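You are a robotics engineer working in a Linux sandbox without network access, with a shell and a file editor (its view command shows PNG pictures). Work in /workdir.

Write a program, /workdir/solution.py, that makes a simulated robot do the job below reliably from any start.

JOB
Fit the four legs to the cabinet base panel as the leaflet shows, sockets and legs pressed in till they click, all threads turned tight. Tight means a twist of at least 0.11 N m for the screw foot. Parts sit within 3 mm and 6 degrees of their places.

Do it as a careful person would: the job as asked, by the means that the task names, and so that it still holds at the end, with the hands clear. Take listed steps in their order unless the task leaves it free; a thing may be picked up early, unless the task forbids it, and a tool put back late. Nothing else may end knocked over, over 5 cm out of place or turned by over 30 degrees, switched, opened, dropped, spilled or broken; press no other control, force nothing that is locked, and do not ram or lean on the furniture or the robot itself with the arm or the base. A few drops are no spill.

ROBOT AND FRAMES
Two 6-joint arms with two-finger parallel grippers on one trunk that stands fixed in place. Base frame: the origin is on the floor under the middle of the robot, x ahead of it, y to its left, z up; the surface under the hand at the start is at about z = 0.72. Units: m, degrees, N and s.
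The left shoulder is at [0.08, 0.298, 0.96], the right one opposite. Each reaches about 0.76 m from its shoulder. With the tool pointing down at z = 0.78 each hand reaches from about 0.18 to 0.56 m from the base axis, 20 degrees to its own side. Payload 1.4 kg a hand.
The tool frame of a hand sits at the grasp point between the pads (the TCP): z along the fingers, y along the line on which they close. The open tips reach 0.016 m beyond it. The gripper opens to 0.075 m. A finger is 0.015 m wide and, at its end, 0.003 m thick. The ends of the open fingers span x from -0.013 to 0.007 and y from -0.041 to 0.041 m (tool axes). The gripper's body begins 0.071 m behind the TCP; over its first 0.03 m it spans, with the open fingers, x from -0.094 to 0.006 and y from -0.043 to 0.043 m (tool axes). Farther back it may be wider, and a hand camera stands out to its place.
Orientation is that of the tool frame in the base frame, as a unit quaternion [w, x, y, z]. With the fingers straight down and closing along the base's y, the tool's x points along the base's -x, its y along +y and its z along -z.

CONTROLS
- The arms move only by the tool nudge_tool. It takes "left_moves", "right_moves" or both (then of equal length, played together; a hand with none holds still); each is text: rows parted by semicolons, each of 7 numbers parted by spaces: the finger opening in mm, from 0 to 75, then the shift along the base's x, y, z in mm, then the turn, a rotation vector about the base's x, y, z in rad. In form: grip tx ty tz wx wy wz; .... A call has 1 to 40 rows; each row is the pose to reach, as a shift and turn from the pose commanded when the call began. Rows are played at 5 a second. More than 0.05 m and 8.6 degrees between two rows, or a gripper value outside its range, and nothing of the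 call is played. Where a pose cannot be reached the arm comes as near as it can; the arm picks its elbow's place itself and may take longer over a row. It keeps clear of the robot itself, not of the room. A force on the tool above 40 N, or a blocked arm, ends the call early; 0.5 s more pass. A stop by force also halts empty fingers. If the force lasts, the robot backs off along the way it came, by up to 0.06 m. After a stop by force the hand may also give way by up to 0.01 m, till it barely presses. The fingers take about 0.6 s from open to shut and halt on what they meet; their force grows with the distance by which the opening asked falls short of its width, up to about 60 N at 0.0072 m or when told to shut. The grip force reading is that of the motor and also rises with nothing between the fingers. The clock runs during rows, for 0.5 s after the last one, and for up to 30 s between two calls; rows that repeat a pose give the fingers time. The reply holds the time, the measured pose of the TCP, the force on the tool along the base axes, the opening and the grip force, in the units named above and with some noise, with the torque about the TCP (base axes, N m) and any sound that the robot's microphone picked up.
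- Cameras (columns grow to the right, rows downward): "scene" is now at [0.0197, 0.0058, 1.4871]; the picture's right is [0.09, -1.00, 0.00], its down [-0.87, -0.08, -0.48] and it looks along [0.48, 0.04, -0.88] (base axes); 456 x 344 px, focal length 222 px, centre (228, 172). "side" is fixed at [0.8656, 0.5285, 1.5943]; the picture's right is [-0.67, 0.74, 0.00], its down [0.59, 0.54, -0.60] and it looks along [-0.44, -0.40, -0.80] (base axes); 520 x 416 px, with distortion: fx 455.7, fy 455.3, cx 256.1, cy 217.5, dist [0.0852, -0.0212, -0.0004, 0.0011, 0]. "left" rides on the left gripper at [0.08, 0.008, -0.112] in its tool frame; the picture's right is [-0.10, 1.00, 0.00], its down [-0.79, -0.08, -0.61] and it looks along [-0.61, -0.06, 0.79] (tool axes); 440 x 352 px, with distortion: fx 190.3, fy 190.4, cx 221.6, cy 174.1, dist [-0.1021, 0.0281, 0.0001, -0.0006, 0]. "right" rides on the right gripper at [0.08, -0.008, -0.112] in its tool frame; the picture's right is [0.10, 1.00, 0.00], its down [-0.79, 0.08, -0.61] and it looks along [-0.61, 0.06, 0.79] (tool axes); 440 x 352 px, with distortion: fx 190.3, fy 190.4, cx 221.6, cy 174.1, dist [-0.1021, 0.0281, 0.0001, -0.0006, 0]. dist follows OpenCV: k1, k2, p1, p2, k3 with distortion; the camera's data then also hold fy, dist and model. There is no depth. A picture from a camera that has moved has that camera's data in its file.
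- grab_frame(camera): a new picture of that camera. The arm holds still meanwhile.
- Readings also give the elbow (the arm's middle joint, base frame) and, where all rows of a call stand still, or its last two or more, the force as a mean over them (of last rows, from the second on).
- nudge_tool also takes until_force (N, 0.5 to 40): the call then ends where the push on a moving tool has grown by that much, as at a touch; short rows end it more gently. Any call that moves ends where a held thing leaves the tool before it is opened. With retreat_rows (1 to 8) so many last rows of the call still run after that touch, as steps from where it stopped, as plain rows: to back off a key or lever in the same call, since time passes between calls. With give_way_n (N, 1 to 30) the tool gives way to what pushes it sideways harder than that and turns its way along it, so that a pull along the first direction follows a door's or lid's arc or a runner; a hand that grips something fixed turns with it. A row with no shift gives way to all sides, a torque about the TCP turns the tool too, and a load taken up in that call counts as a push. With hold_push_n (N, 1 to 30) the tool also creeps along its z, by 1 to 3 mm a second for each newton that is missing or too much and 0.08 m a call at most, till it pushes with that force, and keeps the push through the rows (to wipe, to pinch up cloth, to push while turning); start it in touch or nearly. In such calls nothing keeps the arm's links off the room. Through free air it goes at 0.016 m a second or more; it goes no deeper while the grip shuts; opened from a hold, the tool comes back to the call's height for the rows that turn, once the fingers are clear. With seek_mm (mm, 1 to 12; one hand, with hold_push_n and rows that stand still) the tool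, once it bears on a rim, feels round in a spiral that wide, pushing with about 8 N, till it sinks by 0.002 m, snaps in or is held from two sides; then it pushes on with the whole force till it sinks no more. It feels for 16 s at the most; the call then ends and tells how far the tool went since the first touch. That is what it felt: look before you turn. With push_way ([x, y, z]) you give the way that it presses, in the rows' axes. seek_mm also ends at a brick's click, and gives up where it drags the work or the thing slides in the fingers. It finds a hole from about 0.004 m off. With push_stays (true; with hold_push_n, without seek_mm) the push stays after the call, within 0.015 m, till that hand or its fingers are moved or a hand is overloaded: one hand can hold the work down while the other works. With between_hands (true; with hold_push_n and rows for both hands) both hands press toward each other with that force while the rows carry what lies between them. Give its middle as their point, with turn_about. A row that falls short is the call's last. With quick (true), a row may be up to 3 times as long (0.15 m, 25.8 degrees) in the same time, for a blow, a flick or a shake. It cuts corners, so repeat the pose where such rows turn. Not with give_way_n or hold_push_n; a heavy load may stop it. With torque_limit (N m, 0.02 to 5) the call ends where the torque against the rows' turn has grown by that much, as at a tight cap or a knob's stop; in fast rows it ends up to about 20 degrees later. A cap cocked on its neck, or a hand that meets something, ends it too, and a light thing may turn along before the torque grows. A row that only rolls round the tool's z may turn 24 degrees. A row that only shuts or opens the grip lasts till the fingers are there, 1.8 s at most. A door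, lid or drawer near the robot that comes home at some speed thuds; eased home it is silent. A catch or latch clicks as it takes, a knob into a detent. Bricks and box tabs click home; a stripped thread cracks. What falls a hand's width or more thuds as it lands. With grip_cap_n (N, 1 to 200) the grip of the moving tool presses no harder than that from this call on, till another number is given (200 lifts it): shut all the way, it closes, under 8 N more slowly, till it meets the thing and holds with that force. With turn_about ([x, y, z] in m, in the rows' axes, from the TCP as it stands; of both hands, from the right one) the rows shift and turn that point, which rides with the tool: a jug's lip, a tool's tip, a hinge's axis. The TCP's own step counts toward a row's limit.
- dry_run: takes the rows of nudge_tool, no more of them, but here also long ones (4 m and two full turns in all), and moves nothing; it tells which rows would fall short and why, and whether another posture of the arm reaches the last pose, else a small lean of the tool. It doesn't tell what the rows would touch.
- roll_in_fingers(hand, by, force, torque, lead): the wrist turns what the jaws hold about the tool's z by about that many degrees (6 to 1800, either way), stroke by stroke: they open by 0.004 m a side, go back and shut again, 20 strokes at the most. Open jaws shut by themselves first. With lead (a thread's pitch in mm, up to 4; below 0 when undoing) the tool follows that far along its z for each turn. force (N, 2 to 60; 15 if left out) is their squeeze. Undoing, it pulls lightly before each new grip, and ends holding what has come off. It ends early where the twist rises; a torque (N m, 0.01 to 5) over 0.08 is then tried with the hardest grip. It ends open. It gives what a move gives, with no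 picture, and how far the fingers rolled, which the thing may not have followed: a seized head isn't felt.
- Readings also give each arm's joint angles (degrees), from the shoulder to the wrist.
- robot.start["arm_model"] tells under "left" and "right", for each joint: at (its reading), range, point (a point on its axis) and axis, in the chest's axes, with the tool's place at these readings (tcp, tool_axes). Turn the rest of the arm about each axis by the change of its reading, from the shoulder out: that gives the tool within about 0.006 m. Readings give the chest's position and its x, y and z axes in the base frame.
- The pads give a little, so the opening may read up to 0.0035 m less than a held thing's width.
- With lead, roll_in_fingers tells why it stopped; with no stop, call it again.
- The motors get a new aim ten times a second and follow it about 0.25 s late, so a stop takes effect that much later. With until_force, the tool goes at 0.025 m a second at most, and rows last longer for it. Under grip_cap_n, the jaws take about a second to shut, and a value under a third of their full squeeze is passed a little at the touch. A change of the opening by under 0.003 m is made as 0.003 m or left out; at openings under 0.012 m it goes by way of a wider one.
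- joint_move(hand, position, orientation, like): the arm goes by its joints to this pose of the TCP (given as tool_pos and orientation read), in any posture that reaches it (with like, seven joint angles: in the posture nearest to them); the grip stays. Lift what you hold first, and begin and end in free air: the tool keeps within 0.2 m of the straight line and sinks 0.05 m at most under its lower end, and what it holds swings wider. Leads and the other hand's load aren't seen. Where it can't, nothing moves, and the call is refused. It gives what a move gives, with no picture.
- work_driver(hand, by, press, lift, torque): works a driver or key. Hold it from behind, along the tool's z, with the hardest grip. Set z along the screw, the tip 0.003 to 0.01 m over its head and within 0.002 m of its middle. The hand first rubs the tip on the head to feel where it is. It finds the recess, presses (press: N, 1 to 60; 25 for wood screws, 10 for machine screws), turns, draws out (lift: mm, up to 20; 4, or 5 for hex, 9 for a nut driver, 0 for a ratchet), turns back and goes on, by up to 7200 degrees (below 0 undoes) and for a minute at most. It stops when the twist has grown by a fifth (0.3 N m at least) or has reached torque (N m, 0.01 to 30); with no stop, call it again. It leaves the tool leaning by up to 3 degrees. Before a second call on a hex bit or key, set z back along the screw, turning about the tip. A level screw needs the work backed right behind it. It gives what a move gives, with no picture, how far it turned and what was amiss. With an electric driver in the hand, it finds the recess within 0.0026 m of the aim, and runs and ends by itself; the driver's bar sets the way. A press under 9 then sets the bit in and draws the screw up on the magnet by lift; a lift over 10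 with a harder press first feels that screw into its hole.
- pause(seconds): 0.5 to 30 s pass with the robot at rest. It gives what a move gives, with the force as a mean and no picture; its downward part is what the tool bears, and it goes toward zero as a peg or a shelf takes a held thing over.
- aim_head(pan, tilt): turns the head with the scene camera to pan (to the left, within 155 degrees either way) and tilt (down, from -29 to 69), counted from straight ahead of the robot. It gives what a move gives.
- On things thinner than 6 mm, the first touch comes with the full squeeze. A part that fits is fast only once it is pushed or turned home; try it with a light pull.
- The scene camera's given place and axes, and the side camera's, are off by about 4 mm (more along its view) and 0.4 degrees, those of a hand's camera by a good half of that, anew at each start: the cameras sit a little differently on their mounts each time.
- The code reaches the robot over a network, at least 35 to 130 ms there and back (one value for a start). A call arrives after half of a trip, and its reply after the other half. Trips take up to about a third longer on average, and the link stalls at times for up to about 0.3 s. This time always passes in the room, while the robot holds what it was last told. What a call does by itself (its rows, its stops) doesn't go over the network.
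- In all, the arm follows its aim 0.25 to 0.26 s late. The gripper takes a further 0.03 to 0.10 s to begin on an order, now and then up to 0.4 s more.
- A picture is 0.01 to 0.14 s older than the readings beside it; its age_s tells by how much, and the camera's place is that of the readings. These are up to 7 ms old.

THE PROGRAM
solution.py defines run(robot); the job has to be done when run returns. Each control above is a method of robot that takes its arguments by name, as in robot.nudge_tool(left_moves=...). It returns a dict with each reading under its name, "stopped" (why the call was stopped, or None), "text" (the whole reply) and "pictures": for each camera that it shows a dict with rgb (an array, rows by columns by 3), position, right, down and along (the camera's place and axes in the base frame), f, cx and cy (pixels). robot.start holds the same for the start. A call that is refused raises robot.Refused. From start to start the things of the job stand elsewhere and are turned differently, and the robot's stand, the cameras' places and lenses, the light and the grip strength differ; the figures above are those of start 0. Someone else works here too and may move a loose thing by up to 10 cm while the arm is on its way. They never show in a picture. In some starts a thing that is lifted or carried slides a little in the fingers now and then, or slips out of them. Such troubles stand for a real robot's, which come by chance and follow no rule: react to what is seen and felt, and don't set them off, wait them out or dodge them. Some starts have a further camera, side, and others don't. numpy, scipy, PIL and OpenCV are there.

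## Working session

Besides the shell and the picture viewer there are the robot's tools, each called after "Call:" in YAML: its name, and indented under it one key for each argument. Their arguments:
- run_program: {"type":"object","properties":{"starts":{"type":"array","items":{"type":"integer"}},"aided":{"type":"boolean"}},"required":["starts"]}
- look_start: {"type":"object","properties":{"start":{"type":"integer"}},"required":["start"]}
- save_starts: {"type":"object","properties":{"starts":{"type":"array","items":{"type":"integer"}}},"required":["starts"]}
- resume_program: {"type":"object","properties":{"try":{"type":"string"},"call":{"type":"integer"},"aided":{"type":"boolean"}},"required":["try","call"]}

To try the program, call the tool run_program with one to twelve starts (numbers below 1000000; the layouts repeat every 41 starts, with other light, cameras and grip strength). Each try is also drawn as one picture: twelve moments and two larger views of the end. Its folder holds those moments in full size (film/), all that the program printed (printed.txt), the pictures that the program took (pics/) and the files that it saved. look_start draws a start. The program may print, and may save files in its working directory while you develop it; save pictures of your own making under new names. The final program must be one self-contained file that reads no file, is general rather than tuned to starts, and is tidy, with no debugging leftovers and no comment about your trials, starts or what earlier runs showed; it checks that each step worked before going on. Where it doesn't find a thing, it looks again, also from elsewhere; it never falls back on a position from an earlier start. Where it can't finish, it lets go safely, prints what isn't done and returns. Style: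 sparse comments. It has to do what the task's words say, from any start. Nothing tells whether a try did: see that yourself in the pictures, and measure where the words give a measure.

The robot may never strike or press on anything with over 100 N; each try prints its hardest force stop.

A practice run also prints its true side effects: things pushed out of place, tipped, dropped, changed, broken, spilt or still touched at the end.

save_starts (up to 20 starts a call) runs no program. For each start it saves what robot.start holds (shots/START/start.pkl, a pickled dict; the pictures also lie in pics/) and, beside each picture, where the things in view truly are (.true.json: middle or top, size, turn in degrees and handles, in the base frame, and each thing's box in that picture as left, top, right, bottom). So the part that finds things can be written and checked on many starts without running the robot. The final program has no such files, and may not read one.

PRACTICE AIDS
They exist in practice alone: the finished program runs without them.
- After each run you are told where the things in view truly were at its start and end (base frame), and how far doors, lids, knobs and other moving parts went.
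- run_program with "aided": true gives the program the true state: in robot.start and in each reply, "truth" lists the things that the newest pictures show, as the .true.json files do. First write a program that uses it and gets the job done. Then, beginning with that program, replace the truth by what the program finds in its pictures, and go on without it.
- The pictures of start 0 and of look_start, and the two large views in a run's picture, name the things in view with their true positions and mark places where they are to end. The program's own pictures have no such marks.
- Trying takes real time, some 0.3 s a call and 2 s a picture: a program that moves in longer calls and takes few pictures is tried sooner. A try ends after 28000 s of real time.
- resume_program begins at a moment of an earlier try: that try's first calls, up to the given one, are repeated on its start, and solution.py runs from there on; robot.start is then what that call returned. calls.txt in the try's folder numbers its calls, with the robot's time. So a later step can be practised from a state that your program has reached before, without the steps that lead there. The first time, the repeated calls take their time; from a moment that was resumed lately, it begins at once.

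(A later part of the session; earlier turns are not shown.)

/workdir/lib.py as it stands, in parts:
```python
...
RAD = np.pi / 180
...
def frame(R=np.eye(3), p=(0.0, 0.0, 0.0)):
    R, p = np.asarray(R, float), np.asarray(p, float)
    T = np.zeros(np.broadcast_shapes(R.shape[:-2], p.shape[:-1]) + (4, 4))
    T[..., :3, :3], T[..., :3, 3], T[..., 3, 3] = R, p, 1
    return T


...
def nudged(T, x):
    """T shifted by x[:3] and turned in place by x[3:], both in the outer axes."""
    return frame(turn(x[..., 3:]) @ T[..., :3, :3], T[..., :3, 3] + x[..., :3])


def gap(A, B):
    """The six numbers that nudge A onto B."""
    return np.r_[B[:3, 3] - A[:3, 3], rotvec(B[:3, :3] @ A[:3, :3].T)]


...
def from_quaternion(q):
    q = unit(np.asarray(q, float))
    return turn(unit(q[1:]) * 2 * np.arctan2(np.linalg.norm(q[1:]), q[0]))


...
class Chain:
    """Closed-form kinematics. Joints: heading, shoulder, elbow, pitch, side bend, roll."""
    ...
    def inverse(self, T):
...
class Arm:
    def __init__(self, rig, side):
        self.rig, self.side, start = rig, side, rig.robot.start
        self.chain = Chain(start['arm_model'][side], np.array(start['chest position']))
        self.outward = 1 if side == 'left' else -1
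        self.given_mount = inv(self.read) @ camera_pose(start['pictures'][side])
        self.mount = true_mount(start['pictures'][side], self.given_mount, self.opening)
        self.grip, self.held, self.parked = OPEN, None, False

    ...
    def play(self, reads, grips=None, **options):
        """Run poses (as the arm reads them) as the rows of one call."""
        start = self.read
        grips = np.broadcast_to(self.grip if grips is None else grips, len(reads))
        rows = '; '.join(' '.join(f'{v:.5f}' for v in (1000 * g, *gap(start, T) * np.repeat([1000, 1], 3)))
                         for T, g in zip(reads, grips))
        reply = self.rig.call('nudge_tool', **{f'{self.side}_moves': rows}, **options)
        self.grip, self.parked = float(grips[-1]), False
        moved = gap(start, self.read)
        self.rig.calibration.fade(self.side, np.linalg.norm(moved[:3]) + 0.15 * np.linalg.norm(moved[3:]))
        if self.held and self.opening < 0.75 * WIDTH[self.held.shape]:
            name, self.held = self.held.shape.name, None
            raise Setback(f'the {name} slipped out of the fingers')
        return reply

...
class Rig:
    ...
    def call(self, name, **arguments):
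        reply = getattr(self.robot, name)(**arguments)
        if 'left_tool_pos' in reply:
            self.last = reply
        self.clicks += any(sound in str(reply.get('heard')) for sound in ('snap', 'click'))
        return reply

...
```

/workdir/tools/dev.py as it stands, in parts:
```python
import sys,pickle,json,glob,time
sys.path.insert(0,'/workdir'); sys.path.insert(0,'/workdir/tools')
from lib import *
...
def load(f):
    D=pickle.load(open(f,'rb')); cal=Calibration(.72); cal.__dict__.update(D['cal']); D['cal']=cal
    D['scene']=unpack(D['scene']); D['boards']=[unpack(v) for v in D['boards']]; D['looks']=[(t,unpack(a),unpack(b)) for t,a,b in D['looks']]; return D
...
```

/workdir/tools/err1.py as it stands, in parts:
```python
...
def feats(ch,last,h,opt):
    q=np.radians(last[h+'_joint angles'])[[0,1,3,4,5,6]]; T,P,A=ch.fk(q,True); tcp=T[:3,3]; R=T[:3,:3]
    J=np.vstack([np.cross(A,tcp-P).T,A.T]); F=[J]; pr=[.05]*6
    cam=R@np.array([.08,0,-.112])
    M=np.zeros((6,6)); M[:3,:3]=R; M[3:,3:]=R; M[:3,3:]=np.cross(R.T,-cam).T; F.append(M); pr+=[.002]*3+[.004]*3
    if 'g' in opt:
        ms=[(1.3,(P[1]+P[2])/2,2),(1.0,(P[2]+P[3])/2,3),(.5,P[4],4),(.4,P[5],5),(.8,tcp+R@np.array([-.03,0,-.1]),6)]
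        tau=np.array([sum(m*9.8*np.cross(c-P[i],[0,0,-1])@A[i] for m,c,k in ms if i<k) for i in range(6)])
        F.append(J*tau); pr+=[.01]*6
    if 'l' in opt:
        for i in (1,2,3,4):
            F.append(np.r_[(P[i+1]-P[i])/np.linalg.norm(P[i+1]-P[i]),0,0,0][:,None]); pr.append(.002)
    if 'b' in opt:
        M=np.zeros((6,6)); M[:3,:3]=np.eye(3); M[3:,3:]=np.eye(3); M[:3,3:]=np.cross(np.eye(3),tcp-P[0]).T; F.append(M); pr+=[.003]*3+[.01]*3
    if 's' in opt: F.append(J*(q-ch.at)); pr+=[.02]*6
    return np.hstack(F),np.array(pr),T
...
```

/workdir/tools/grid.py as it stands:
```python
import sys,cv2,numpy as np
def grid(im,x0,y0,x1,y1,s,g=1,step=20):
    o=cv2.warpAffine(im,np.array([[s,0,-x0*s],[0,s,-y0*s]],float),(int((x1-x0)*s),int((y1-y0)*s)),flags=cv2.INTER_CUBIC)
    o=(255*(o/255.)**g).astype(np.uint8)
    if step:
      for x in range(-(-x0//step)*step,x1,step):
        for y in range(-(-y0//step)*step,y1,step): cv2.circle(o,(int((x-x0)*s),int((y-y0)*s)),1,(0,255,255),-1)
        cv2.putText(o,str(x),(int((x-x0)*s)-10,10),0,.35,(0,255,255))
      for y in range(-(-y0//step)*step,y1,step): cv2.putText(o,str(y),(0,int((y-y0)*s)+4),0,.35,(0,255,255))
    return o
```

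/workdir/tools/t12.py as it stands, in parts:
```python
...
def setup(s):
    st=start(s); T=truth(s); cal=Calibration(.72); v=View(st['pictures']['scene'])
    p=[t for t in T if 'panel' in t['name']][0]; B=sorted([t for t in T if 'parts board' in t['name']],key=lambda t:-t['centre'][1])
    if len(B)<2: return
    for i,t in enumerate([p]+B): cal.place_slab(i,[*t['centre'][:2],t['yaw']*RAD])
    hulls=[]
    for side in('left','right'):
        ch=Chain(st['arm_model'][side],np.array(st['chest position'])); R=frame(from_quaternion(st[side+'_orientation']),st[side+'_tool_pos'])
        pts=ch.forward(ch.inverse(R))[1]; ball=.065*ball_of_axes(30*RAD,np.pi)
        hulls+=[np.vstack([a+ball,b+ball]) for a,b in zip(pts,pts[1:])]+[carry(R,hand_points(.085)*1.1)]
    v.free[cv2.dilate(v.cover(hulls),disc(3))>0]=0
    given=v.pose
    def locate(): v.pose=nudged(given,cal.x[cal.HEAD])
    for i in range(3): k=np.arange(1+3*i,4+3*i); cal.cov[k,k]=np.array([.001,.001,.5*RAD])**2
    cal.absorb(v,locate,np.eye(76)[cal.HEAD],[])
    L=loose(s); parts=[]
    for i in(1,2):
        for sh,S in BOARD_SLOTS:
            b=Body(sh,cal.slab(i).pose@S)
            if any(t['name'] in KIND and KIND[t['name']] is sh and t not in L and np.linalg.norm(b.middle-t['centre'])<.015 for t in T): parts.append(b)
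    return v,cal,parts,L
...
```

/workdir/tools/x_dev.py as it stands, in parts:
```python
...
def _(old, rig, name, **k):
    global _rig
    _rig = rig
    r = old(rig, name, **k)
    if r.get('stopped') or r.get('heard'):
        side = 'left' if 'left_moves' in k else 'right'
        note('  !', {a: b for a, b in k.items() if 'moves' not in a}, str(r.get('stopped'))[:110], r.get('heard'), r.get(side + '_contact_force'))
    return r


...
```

View /workdir/v/a.png

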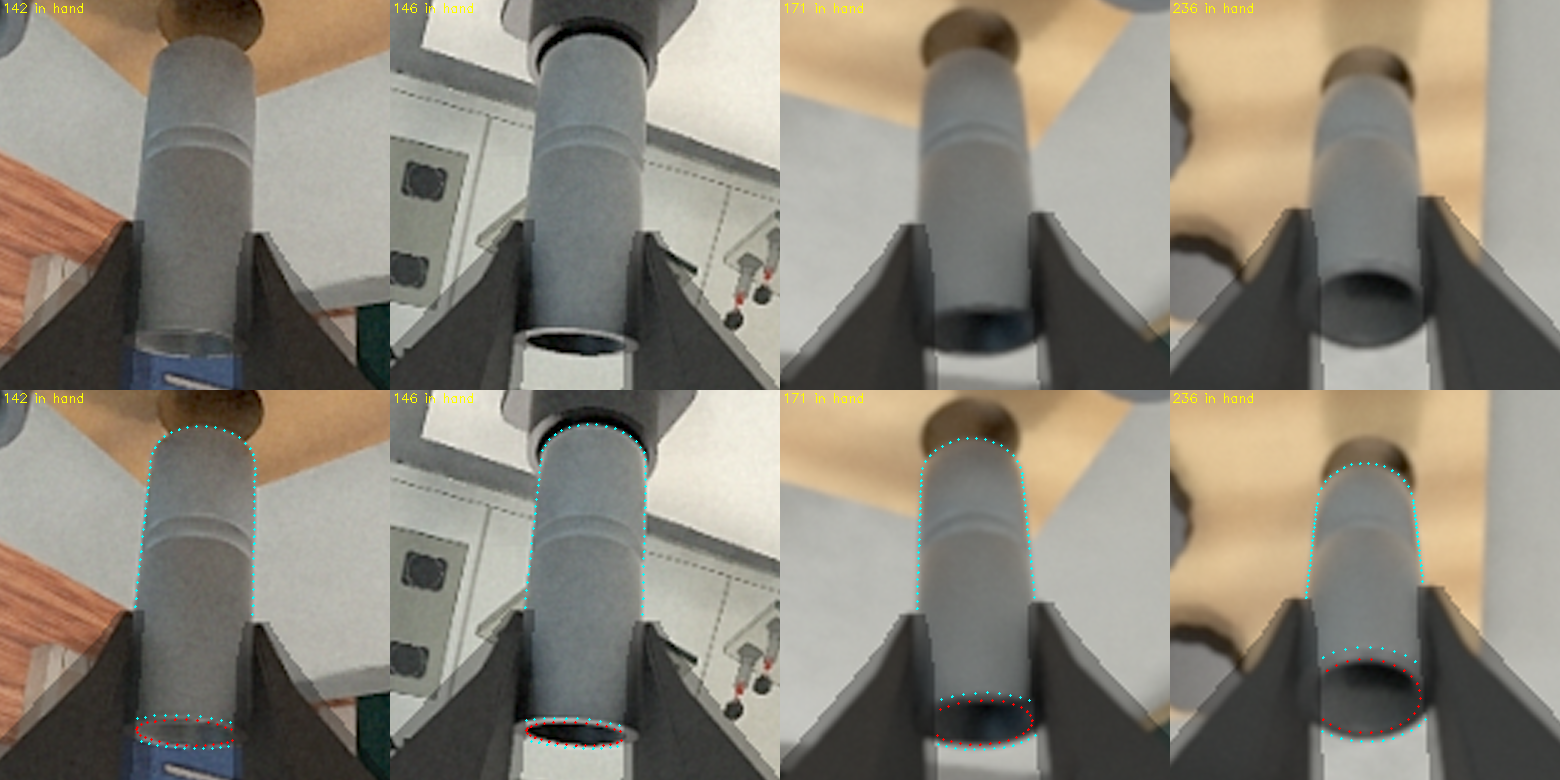

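```bash
cd /workdir; cat > /tmp/b.py <<'E'
import sys; sys.path.insert(0,'/workdir/tools')
from dev import *
L=pickle.load(open('/workdir/runs/015_start0/log.pkl','rb'))
st=L[0][2]
ch={s:Chain(st['arm_model'][s],np.array(st['chest position'])) for s in('left','right')}
def rd(o,s): return frame(from_quaternion(o[s+'_orientation']),o[s+'_tool_pos'])
def q(o,s): return np.array(o[s+'_joint angles'])[[0,1,3,4,5,6]]
last=st
for i,(n,k,o) in enumerate(L):
    if not isinstance(o,dict) or 'left_tool_pos' not in o: continue
    if n=='nudge_tool' and (66<i<74 or 283<i<291 or 700<i<709 or 541<i<549):
        s='left' if 'left_moves' in k else 'right'
        rows=[np.array(r.split(),float) for r in k[s+'_moves'].split(';')]
        x=rows[-1][1:]/np.repeat([1000,1],3); A=rd(last,s)
        cq=(ch[s].inverse(nudged(A,x))-ch[s].inverse(A))/RAD; aq=(ch[s].inverse(rd(o,s))-ch[s].inverse(A))/RAD
        print(i,len(rows),'cmd',(x*np.repeat([1000,1/RAD],3)).round(1),'got',(gap(A,rd(o,s))*np.repeat([1000,1/RAD],3)).round(1),'| q cmd',cq.round(2),'got',aq.round(2))
    last=o
E
python3 /tmp/b.py
```

```text
67 3 cmd [ -2.1  -2.3 -22.6  -0.3  -0.4  -0.9] got [ -2.   -2.8 -22.5  -0.6  -0.5  -0.9] | q cmd [-0.19  0.69  4.03 -5.13 -0.44  0.64] got [-0.14  0.55  4.34 -5.48 -0.75  0.52]
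69 1 cmd [-0.2  0.9 -1.8  0.3 -0.  -0.2] got [-0.5  1.1 -1.1  0.2  0.1 -0.2] | q cmd [ 0.01  0.1   0.22 -0.26  0.21  0.29] got [ 0.07  0.04  0.15 -0.05  0.04  0.31]
70 1 cmd [ 0.3 -0.1 -0.8  0.1 -0.1  0. ] got [ 0.8 -0.6 -0.8  0.2 -0.4 -0.3] | q cmd [-0.06  0.06  0.07 -0.22  0.17 -0.03] got [-0.13 -0.06  0.36 -0.64  0.22  0.26]
71 1 cmd [-0.5  0.5  0.  -0.1  0.3  0.3] got [-0.8  0.6 -0.7 -0.   0.5  0.4] | q cmd [ 0.08  0.12 -0.29  0.41 -0.05 -0.29] got [ 0.06  0.32 -0.55  0.68  0.05 -0.39]
72 1 cmd [ 0.3 -0.1  0.7 -0.1 -0.2 -0.1] got [-1.1 -0.2 -1.5 -0.  -0.2  0. ] | q cmd [ 0.02 -0.2   0.27 -0.27 -0.1   0.1 ] got [-0.05 -0.44  1.27 -1.06  0.03 -0.05]
73 11 cmd [0. 0. 0. 0. 0. 0.] got [  2.8  -0.2 -12.7   0.   -0.5   0. ] | q cmd [0. 0. 0. 0. 0. 0.] got [-0.    1.49  0.17 -2.13  0.13  0.02]
284 2 cmd [ 6.9  4.7  9.1 -3.   4.1 -1. ] got [ 2.1  2.2  1.6 -3.7  6.  -1. ] | q cmd [  0.76   4.62 -13.18  13.46  -2.14   0.41] got [  0.68   5.44 -13.92  15.44  -2.04   0.44]
286 1 cmd [ 5.1  2.6  5.9  0.5 -2.   0.1] got [-0.1  0.4  1.   0.1 -0.6 -0.1] | q cmd [ 0.14 -0.57  0.62 -2.03 -0.27 -0.14] got [ 0.12 -0.56  1.07 -1.11 -0.29  0.08]
287 1 cmd [ 5.2  2.2  4.9  0.4 -1.3  0.2] got [ 0.5 -1.   1.9 -0.6 -0.2 -0.2] | q cmd [ 0.02 -0.01 -0.46 -0.92  0.02 -0.21] got [ 0.11 -0.09 -0.28  0.36 -0.73 -0.15]
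288 1 cmd [ 4.7  3.2  3.   1.  -1.1  0.4] got [ 3.4  0.5  3.3  0.3 -0.8  0.2] | q cmd [-0.08  0.08 -0.18 -1.29  0.75 -0.07] got [-0.12 -0.06 -0.26 -0.53  0.22 -0.23]
289 1 cmd [ 1.3  2.8 -0.3  0.7 -0.3  0.3] got [ 1.2  1.1 -0.4  0.4 -0.1  0.4] | q cmd [ 0.04  0.14  0.07 -0.75  0.54  0.16] got [-0.09  0.21 -0.19 -0.26  0.56 -0.18]
290 11 cmd [0. 0. 0. 0. 0. 0.] got [ 4.8  1.8 -2.6  0.5 -1.6 -0.1] | q cmd [0. 0. 0. 0. 0. 0.] got [ 0.04  0.14  1.19 -3.   -0.16 -0.02]
542 3 cmd [  2.   -0.3 -20.9  -0.8   1.1   0.3] got [  2.1  -0.8 -20.6  -0.8   1.    0.4] | q cmd [-0.07  2.6   0.15 -1.39 -0.11 -0.37] got [-0.08  2.38  0.46 -1.61 -0.2  -0.53]
544 1 cmd [ 0.   0.8 -4.   1.  -1.3 -0.3] got [-0.1  0.7 -5.3  0.8 -1.3 -0.4] | q cmd [-0.04 -1.67  3.93 -3.87  0.27  0.36] got [ 0.02 -1.59  4.09 -4.05  0.04  0.46]
545 1 cmd [0.1 0.1 1.3 0.2 0.  0.1] got [ 1.2  0.5  1.3  0.  -0.1 -0. ] | q cmd [-0.06 -0.08 -0.15  0.17  0.23 -0.1 ] got [-0.    0.18 -0.6   0.31 -0.02 -0.  ]
546 1 cmd [-1.1 -0.4  0.   0.2  0.1  0.1] got [-2.1 -0.6 -0.6  0.2  0.1 -0.1] | q cmd [-0.06 -0.26  0.45 -0.14  0.24 -0.09] got [-0.04 -0.61  1.21 -0.64  0.22  0.1 ]
547 1 cmd [ 1.   0.2  0.6 -0.1  0.1  0.2] got [ 2.3  0.1  2.5 -0.  -0.   0.5] | q cmd [-0.02  0.35 -0.76  0.5   0.02 -0.19] got [-0.09  0.48 -1.42  0.95  0.08 -0.56]
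548 11 cmd [0. 0. 0. 0. 0. 0.] got [ -2.2  -0.3 -15.   -0.1   0.4   0. ] | q cmd [0. 0. 0. 0. 0. 0.] got [ 0.06  0.56  2.43 -2.54  0.06  0.06]
701 1 cmd [0. 0. 0. 0. 0. 0.] got [ 0.4 -0.3 -0.3 -0.1 -0.2 -0.3] | q cmd [0. 0. 0. 0. 0. 0.] got [-0.01 -0.07  0.19 -0.28  0.    0.29]
702 20 cmd [ -4.6  -8.8   5.5   8.2   3.1 142.8] got [ -2.6  -7.9   5.8   8.8   2.9 142.6] | q cmd [   6.54   14.61  -26.17   11.65   -0.37 -136.58] got [   6.6    15.84  -28.45   13.14   -0.14 -136.25]
703 1 cmd [-1.6 -1.5 -0.2  0.1 -0.2  7.4] got [-2.  -1.9 -0.8  0.2 -0.5  7.2] | q cmd [ 0.48 -1.92  3.57 -2.11 -0.25 -6.94] got [ 0.35 -2.28  4.29 -2.71 -0.09 -6.83]
705 1 cmd [ 0.5  0.9  1.  -0.2  0.2  0.3] got [ 0.8  0.5  1.8 -0.4  0.2  0.6] | q cmd [ 0.22  0.19 -0.54  0.48 -0.22 -0.07] got [ 0.27  0.19 -0.7   0.6  -0.41 -0.3 ]
706 1 cmd [-0.3  0.4 -0.8  0.2  0.  -0.3] got [ 0.1  0.2 -0.6  0.1 -0.1 -0. ] | q cmd [-0.05  0.    0.16 -0.11  0.18  0.23] got [-0.02 -0.05  0.2  -0.22  0.15 -0.03]
707 1 cmd [0. 0. 0. 0. 0. 0.] got [-0.4  0.3 -0.1 -0.   0.2 -0. ] | q cmd [0. 0. 0. 0. 0. 0.] got [ 0.05  0.15 -0.2   0.27 -0.08  0.06]
708 20 cmd [   3.7    9.3   -6.2   -7.8   -3.2 -142.6] got [   3.     8.9   -6.6   -8.    -3.4 -142.4] | q cmd [ -7.55 -12.77  23.13 -10.53   0.79 135.31] got [ -7.56 -12.78  23.21 -10.55   0.6  135.1 ]
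```

```bash
cd /workdir && ls && wc -l src/*.py tools/* && ls runs | tail -5
```

```text
__pycache__
bak
kin.py
lib.py
pics
runs
shots
solution.py
src
start0
tools
v
   215 src/a_geom.py
   212 src/b_shapes.py
   236 src/c_view.py
   176 src/d_calib.py
   201 src/e_arm.py
    87 src/f_scan.py
    87 src/g_rig.py
   107 src/h_survey.py
   145 src/i_plan.py
   219 src/j_hands.py
    71 src/k_job.py
     6 tools/build.py
    11 tools/crops.py
    34 tools/dev.py
     5 tools/dev_build.sh
    32 tools/err1.py
    11 tools/fing.py
    30 tools/fitdims.py
    35 tools/geo1.py
    10 tools/grid.py
    13 tools/lay.py
    13 tools/mont.py
    68 tools/pnp1.py
    17 tools/show.py
    31 tools/t1.py
    27 tools/t10.py
    12 tools/t11.py
    45 tools/t12.py
    11 tools/t2.py
    27 tools/t3.py
    12 tools/t4.py
     7 tools/t5.py
    20 tools/t6.py
    47 tools/t7.py
    39 tools/t8.py
    17 tools/t9.py
     6 tools/up.py
    33 tools/x_data.py
   208 tools/x_dev.py
    20 tools/x_exp.py
   152 tools/x_help.py
    74 tools/x_log.py
  2829 total
011_start0
012_start0
013_start0
014_start0
015_start0
```

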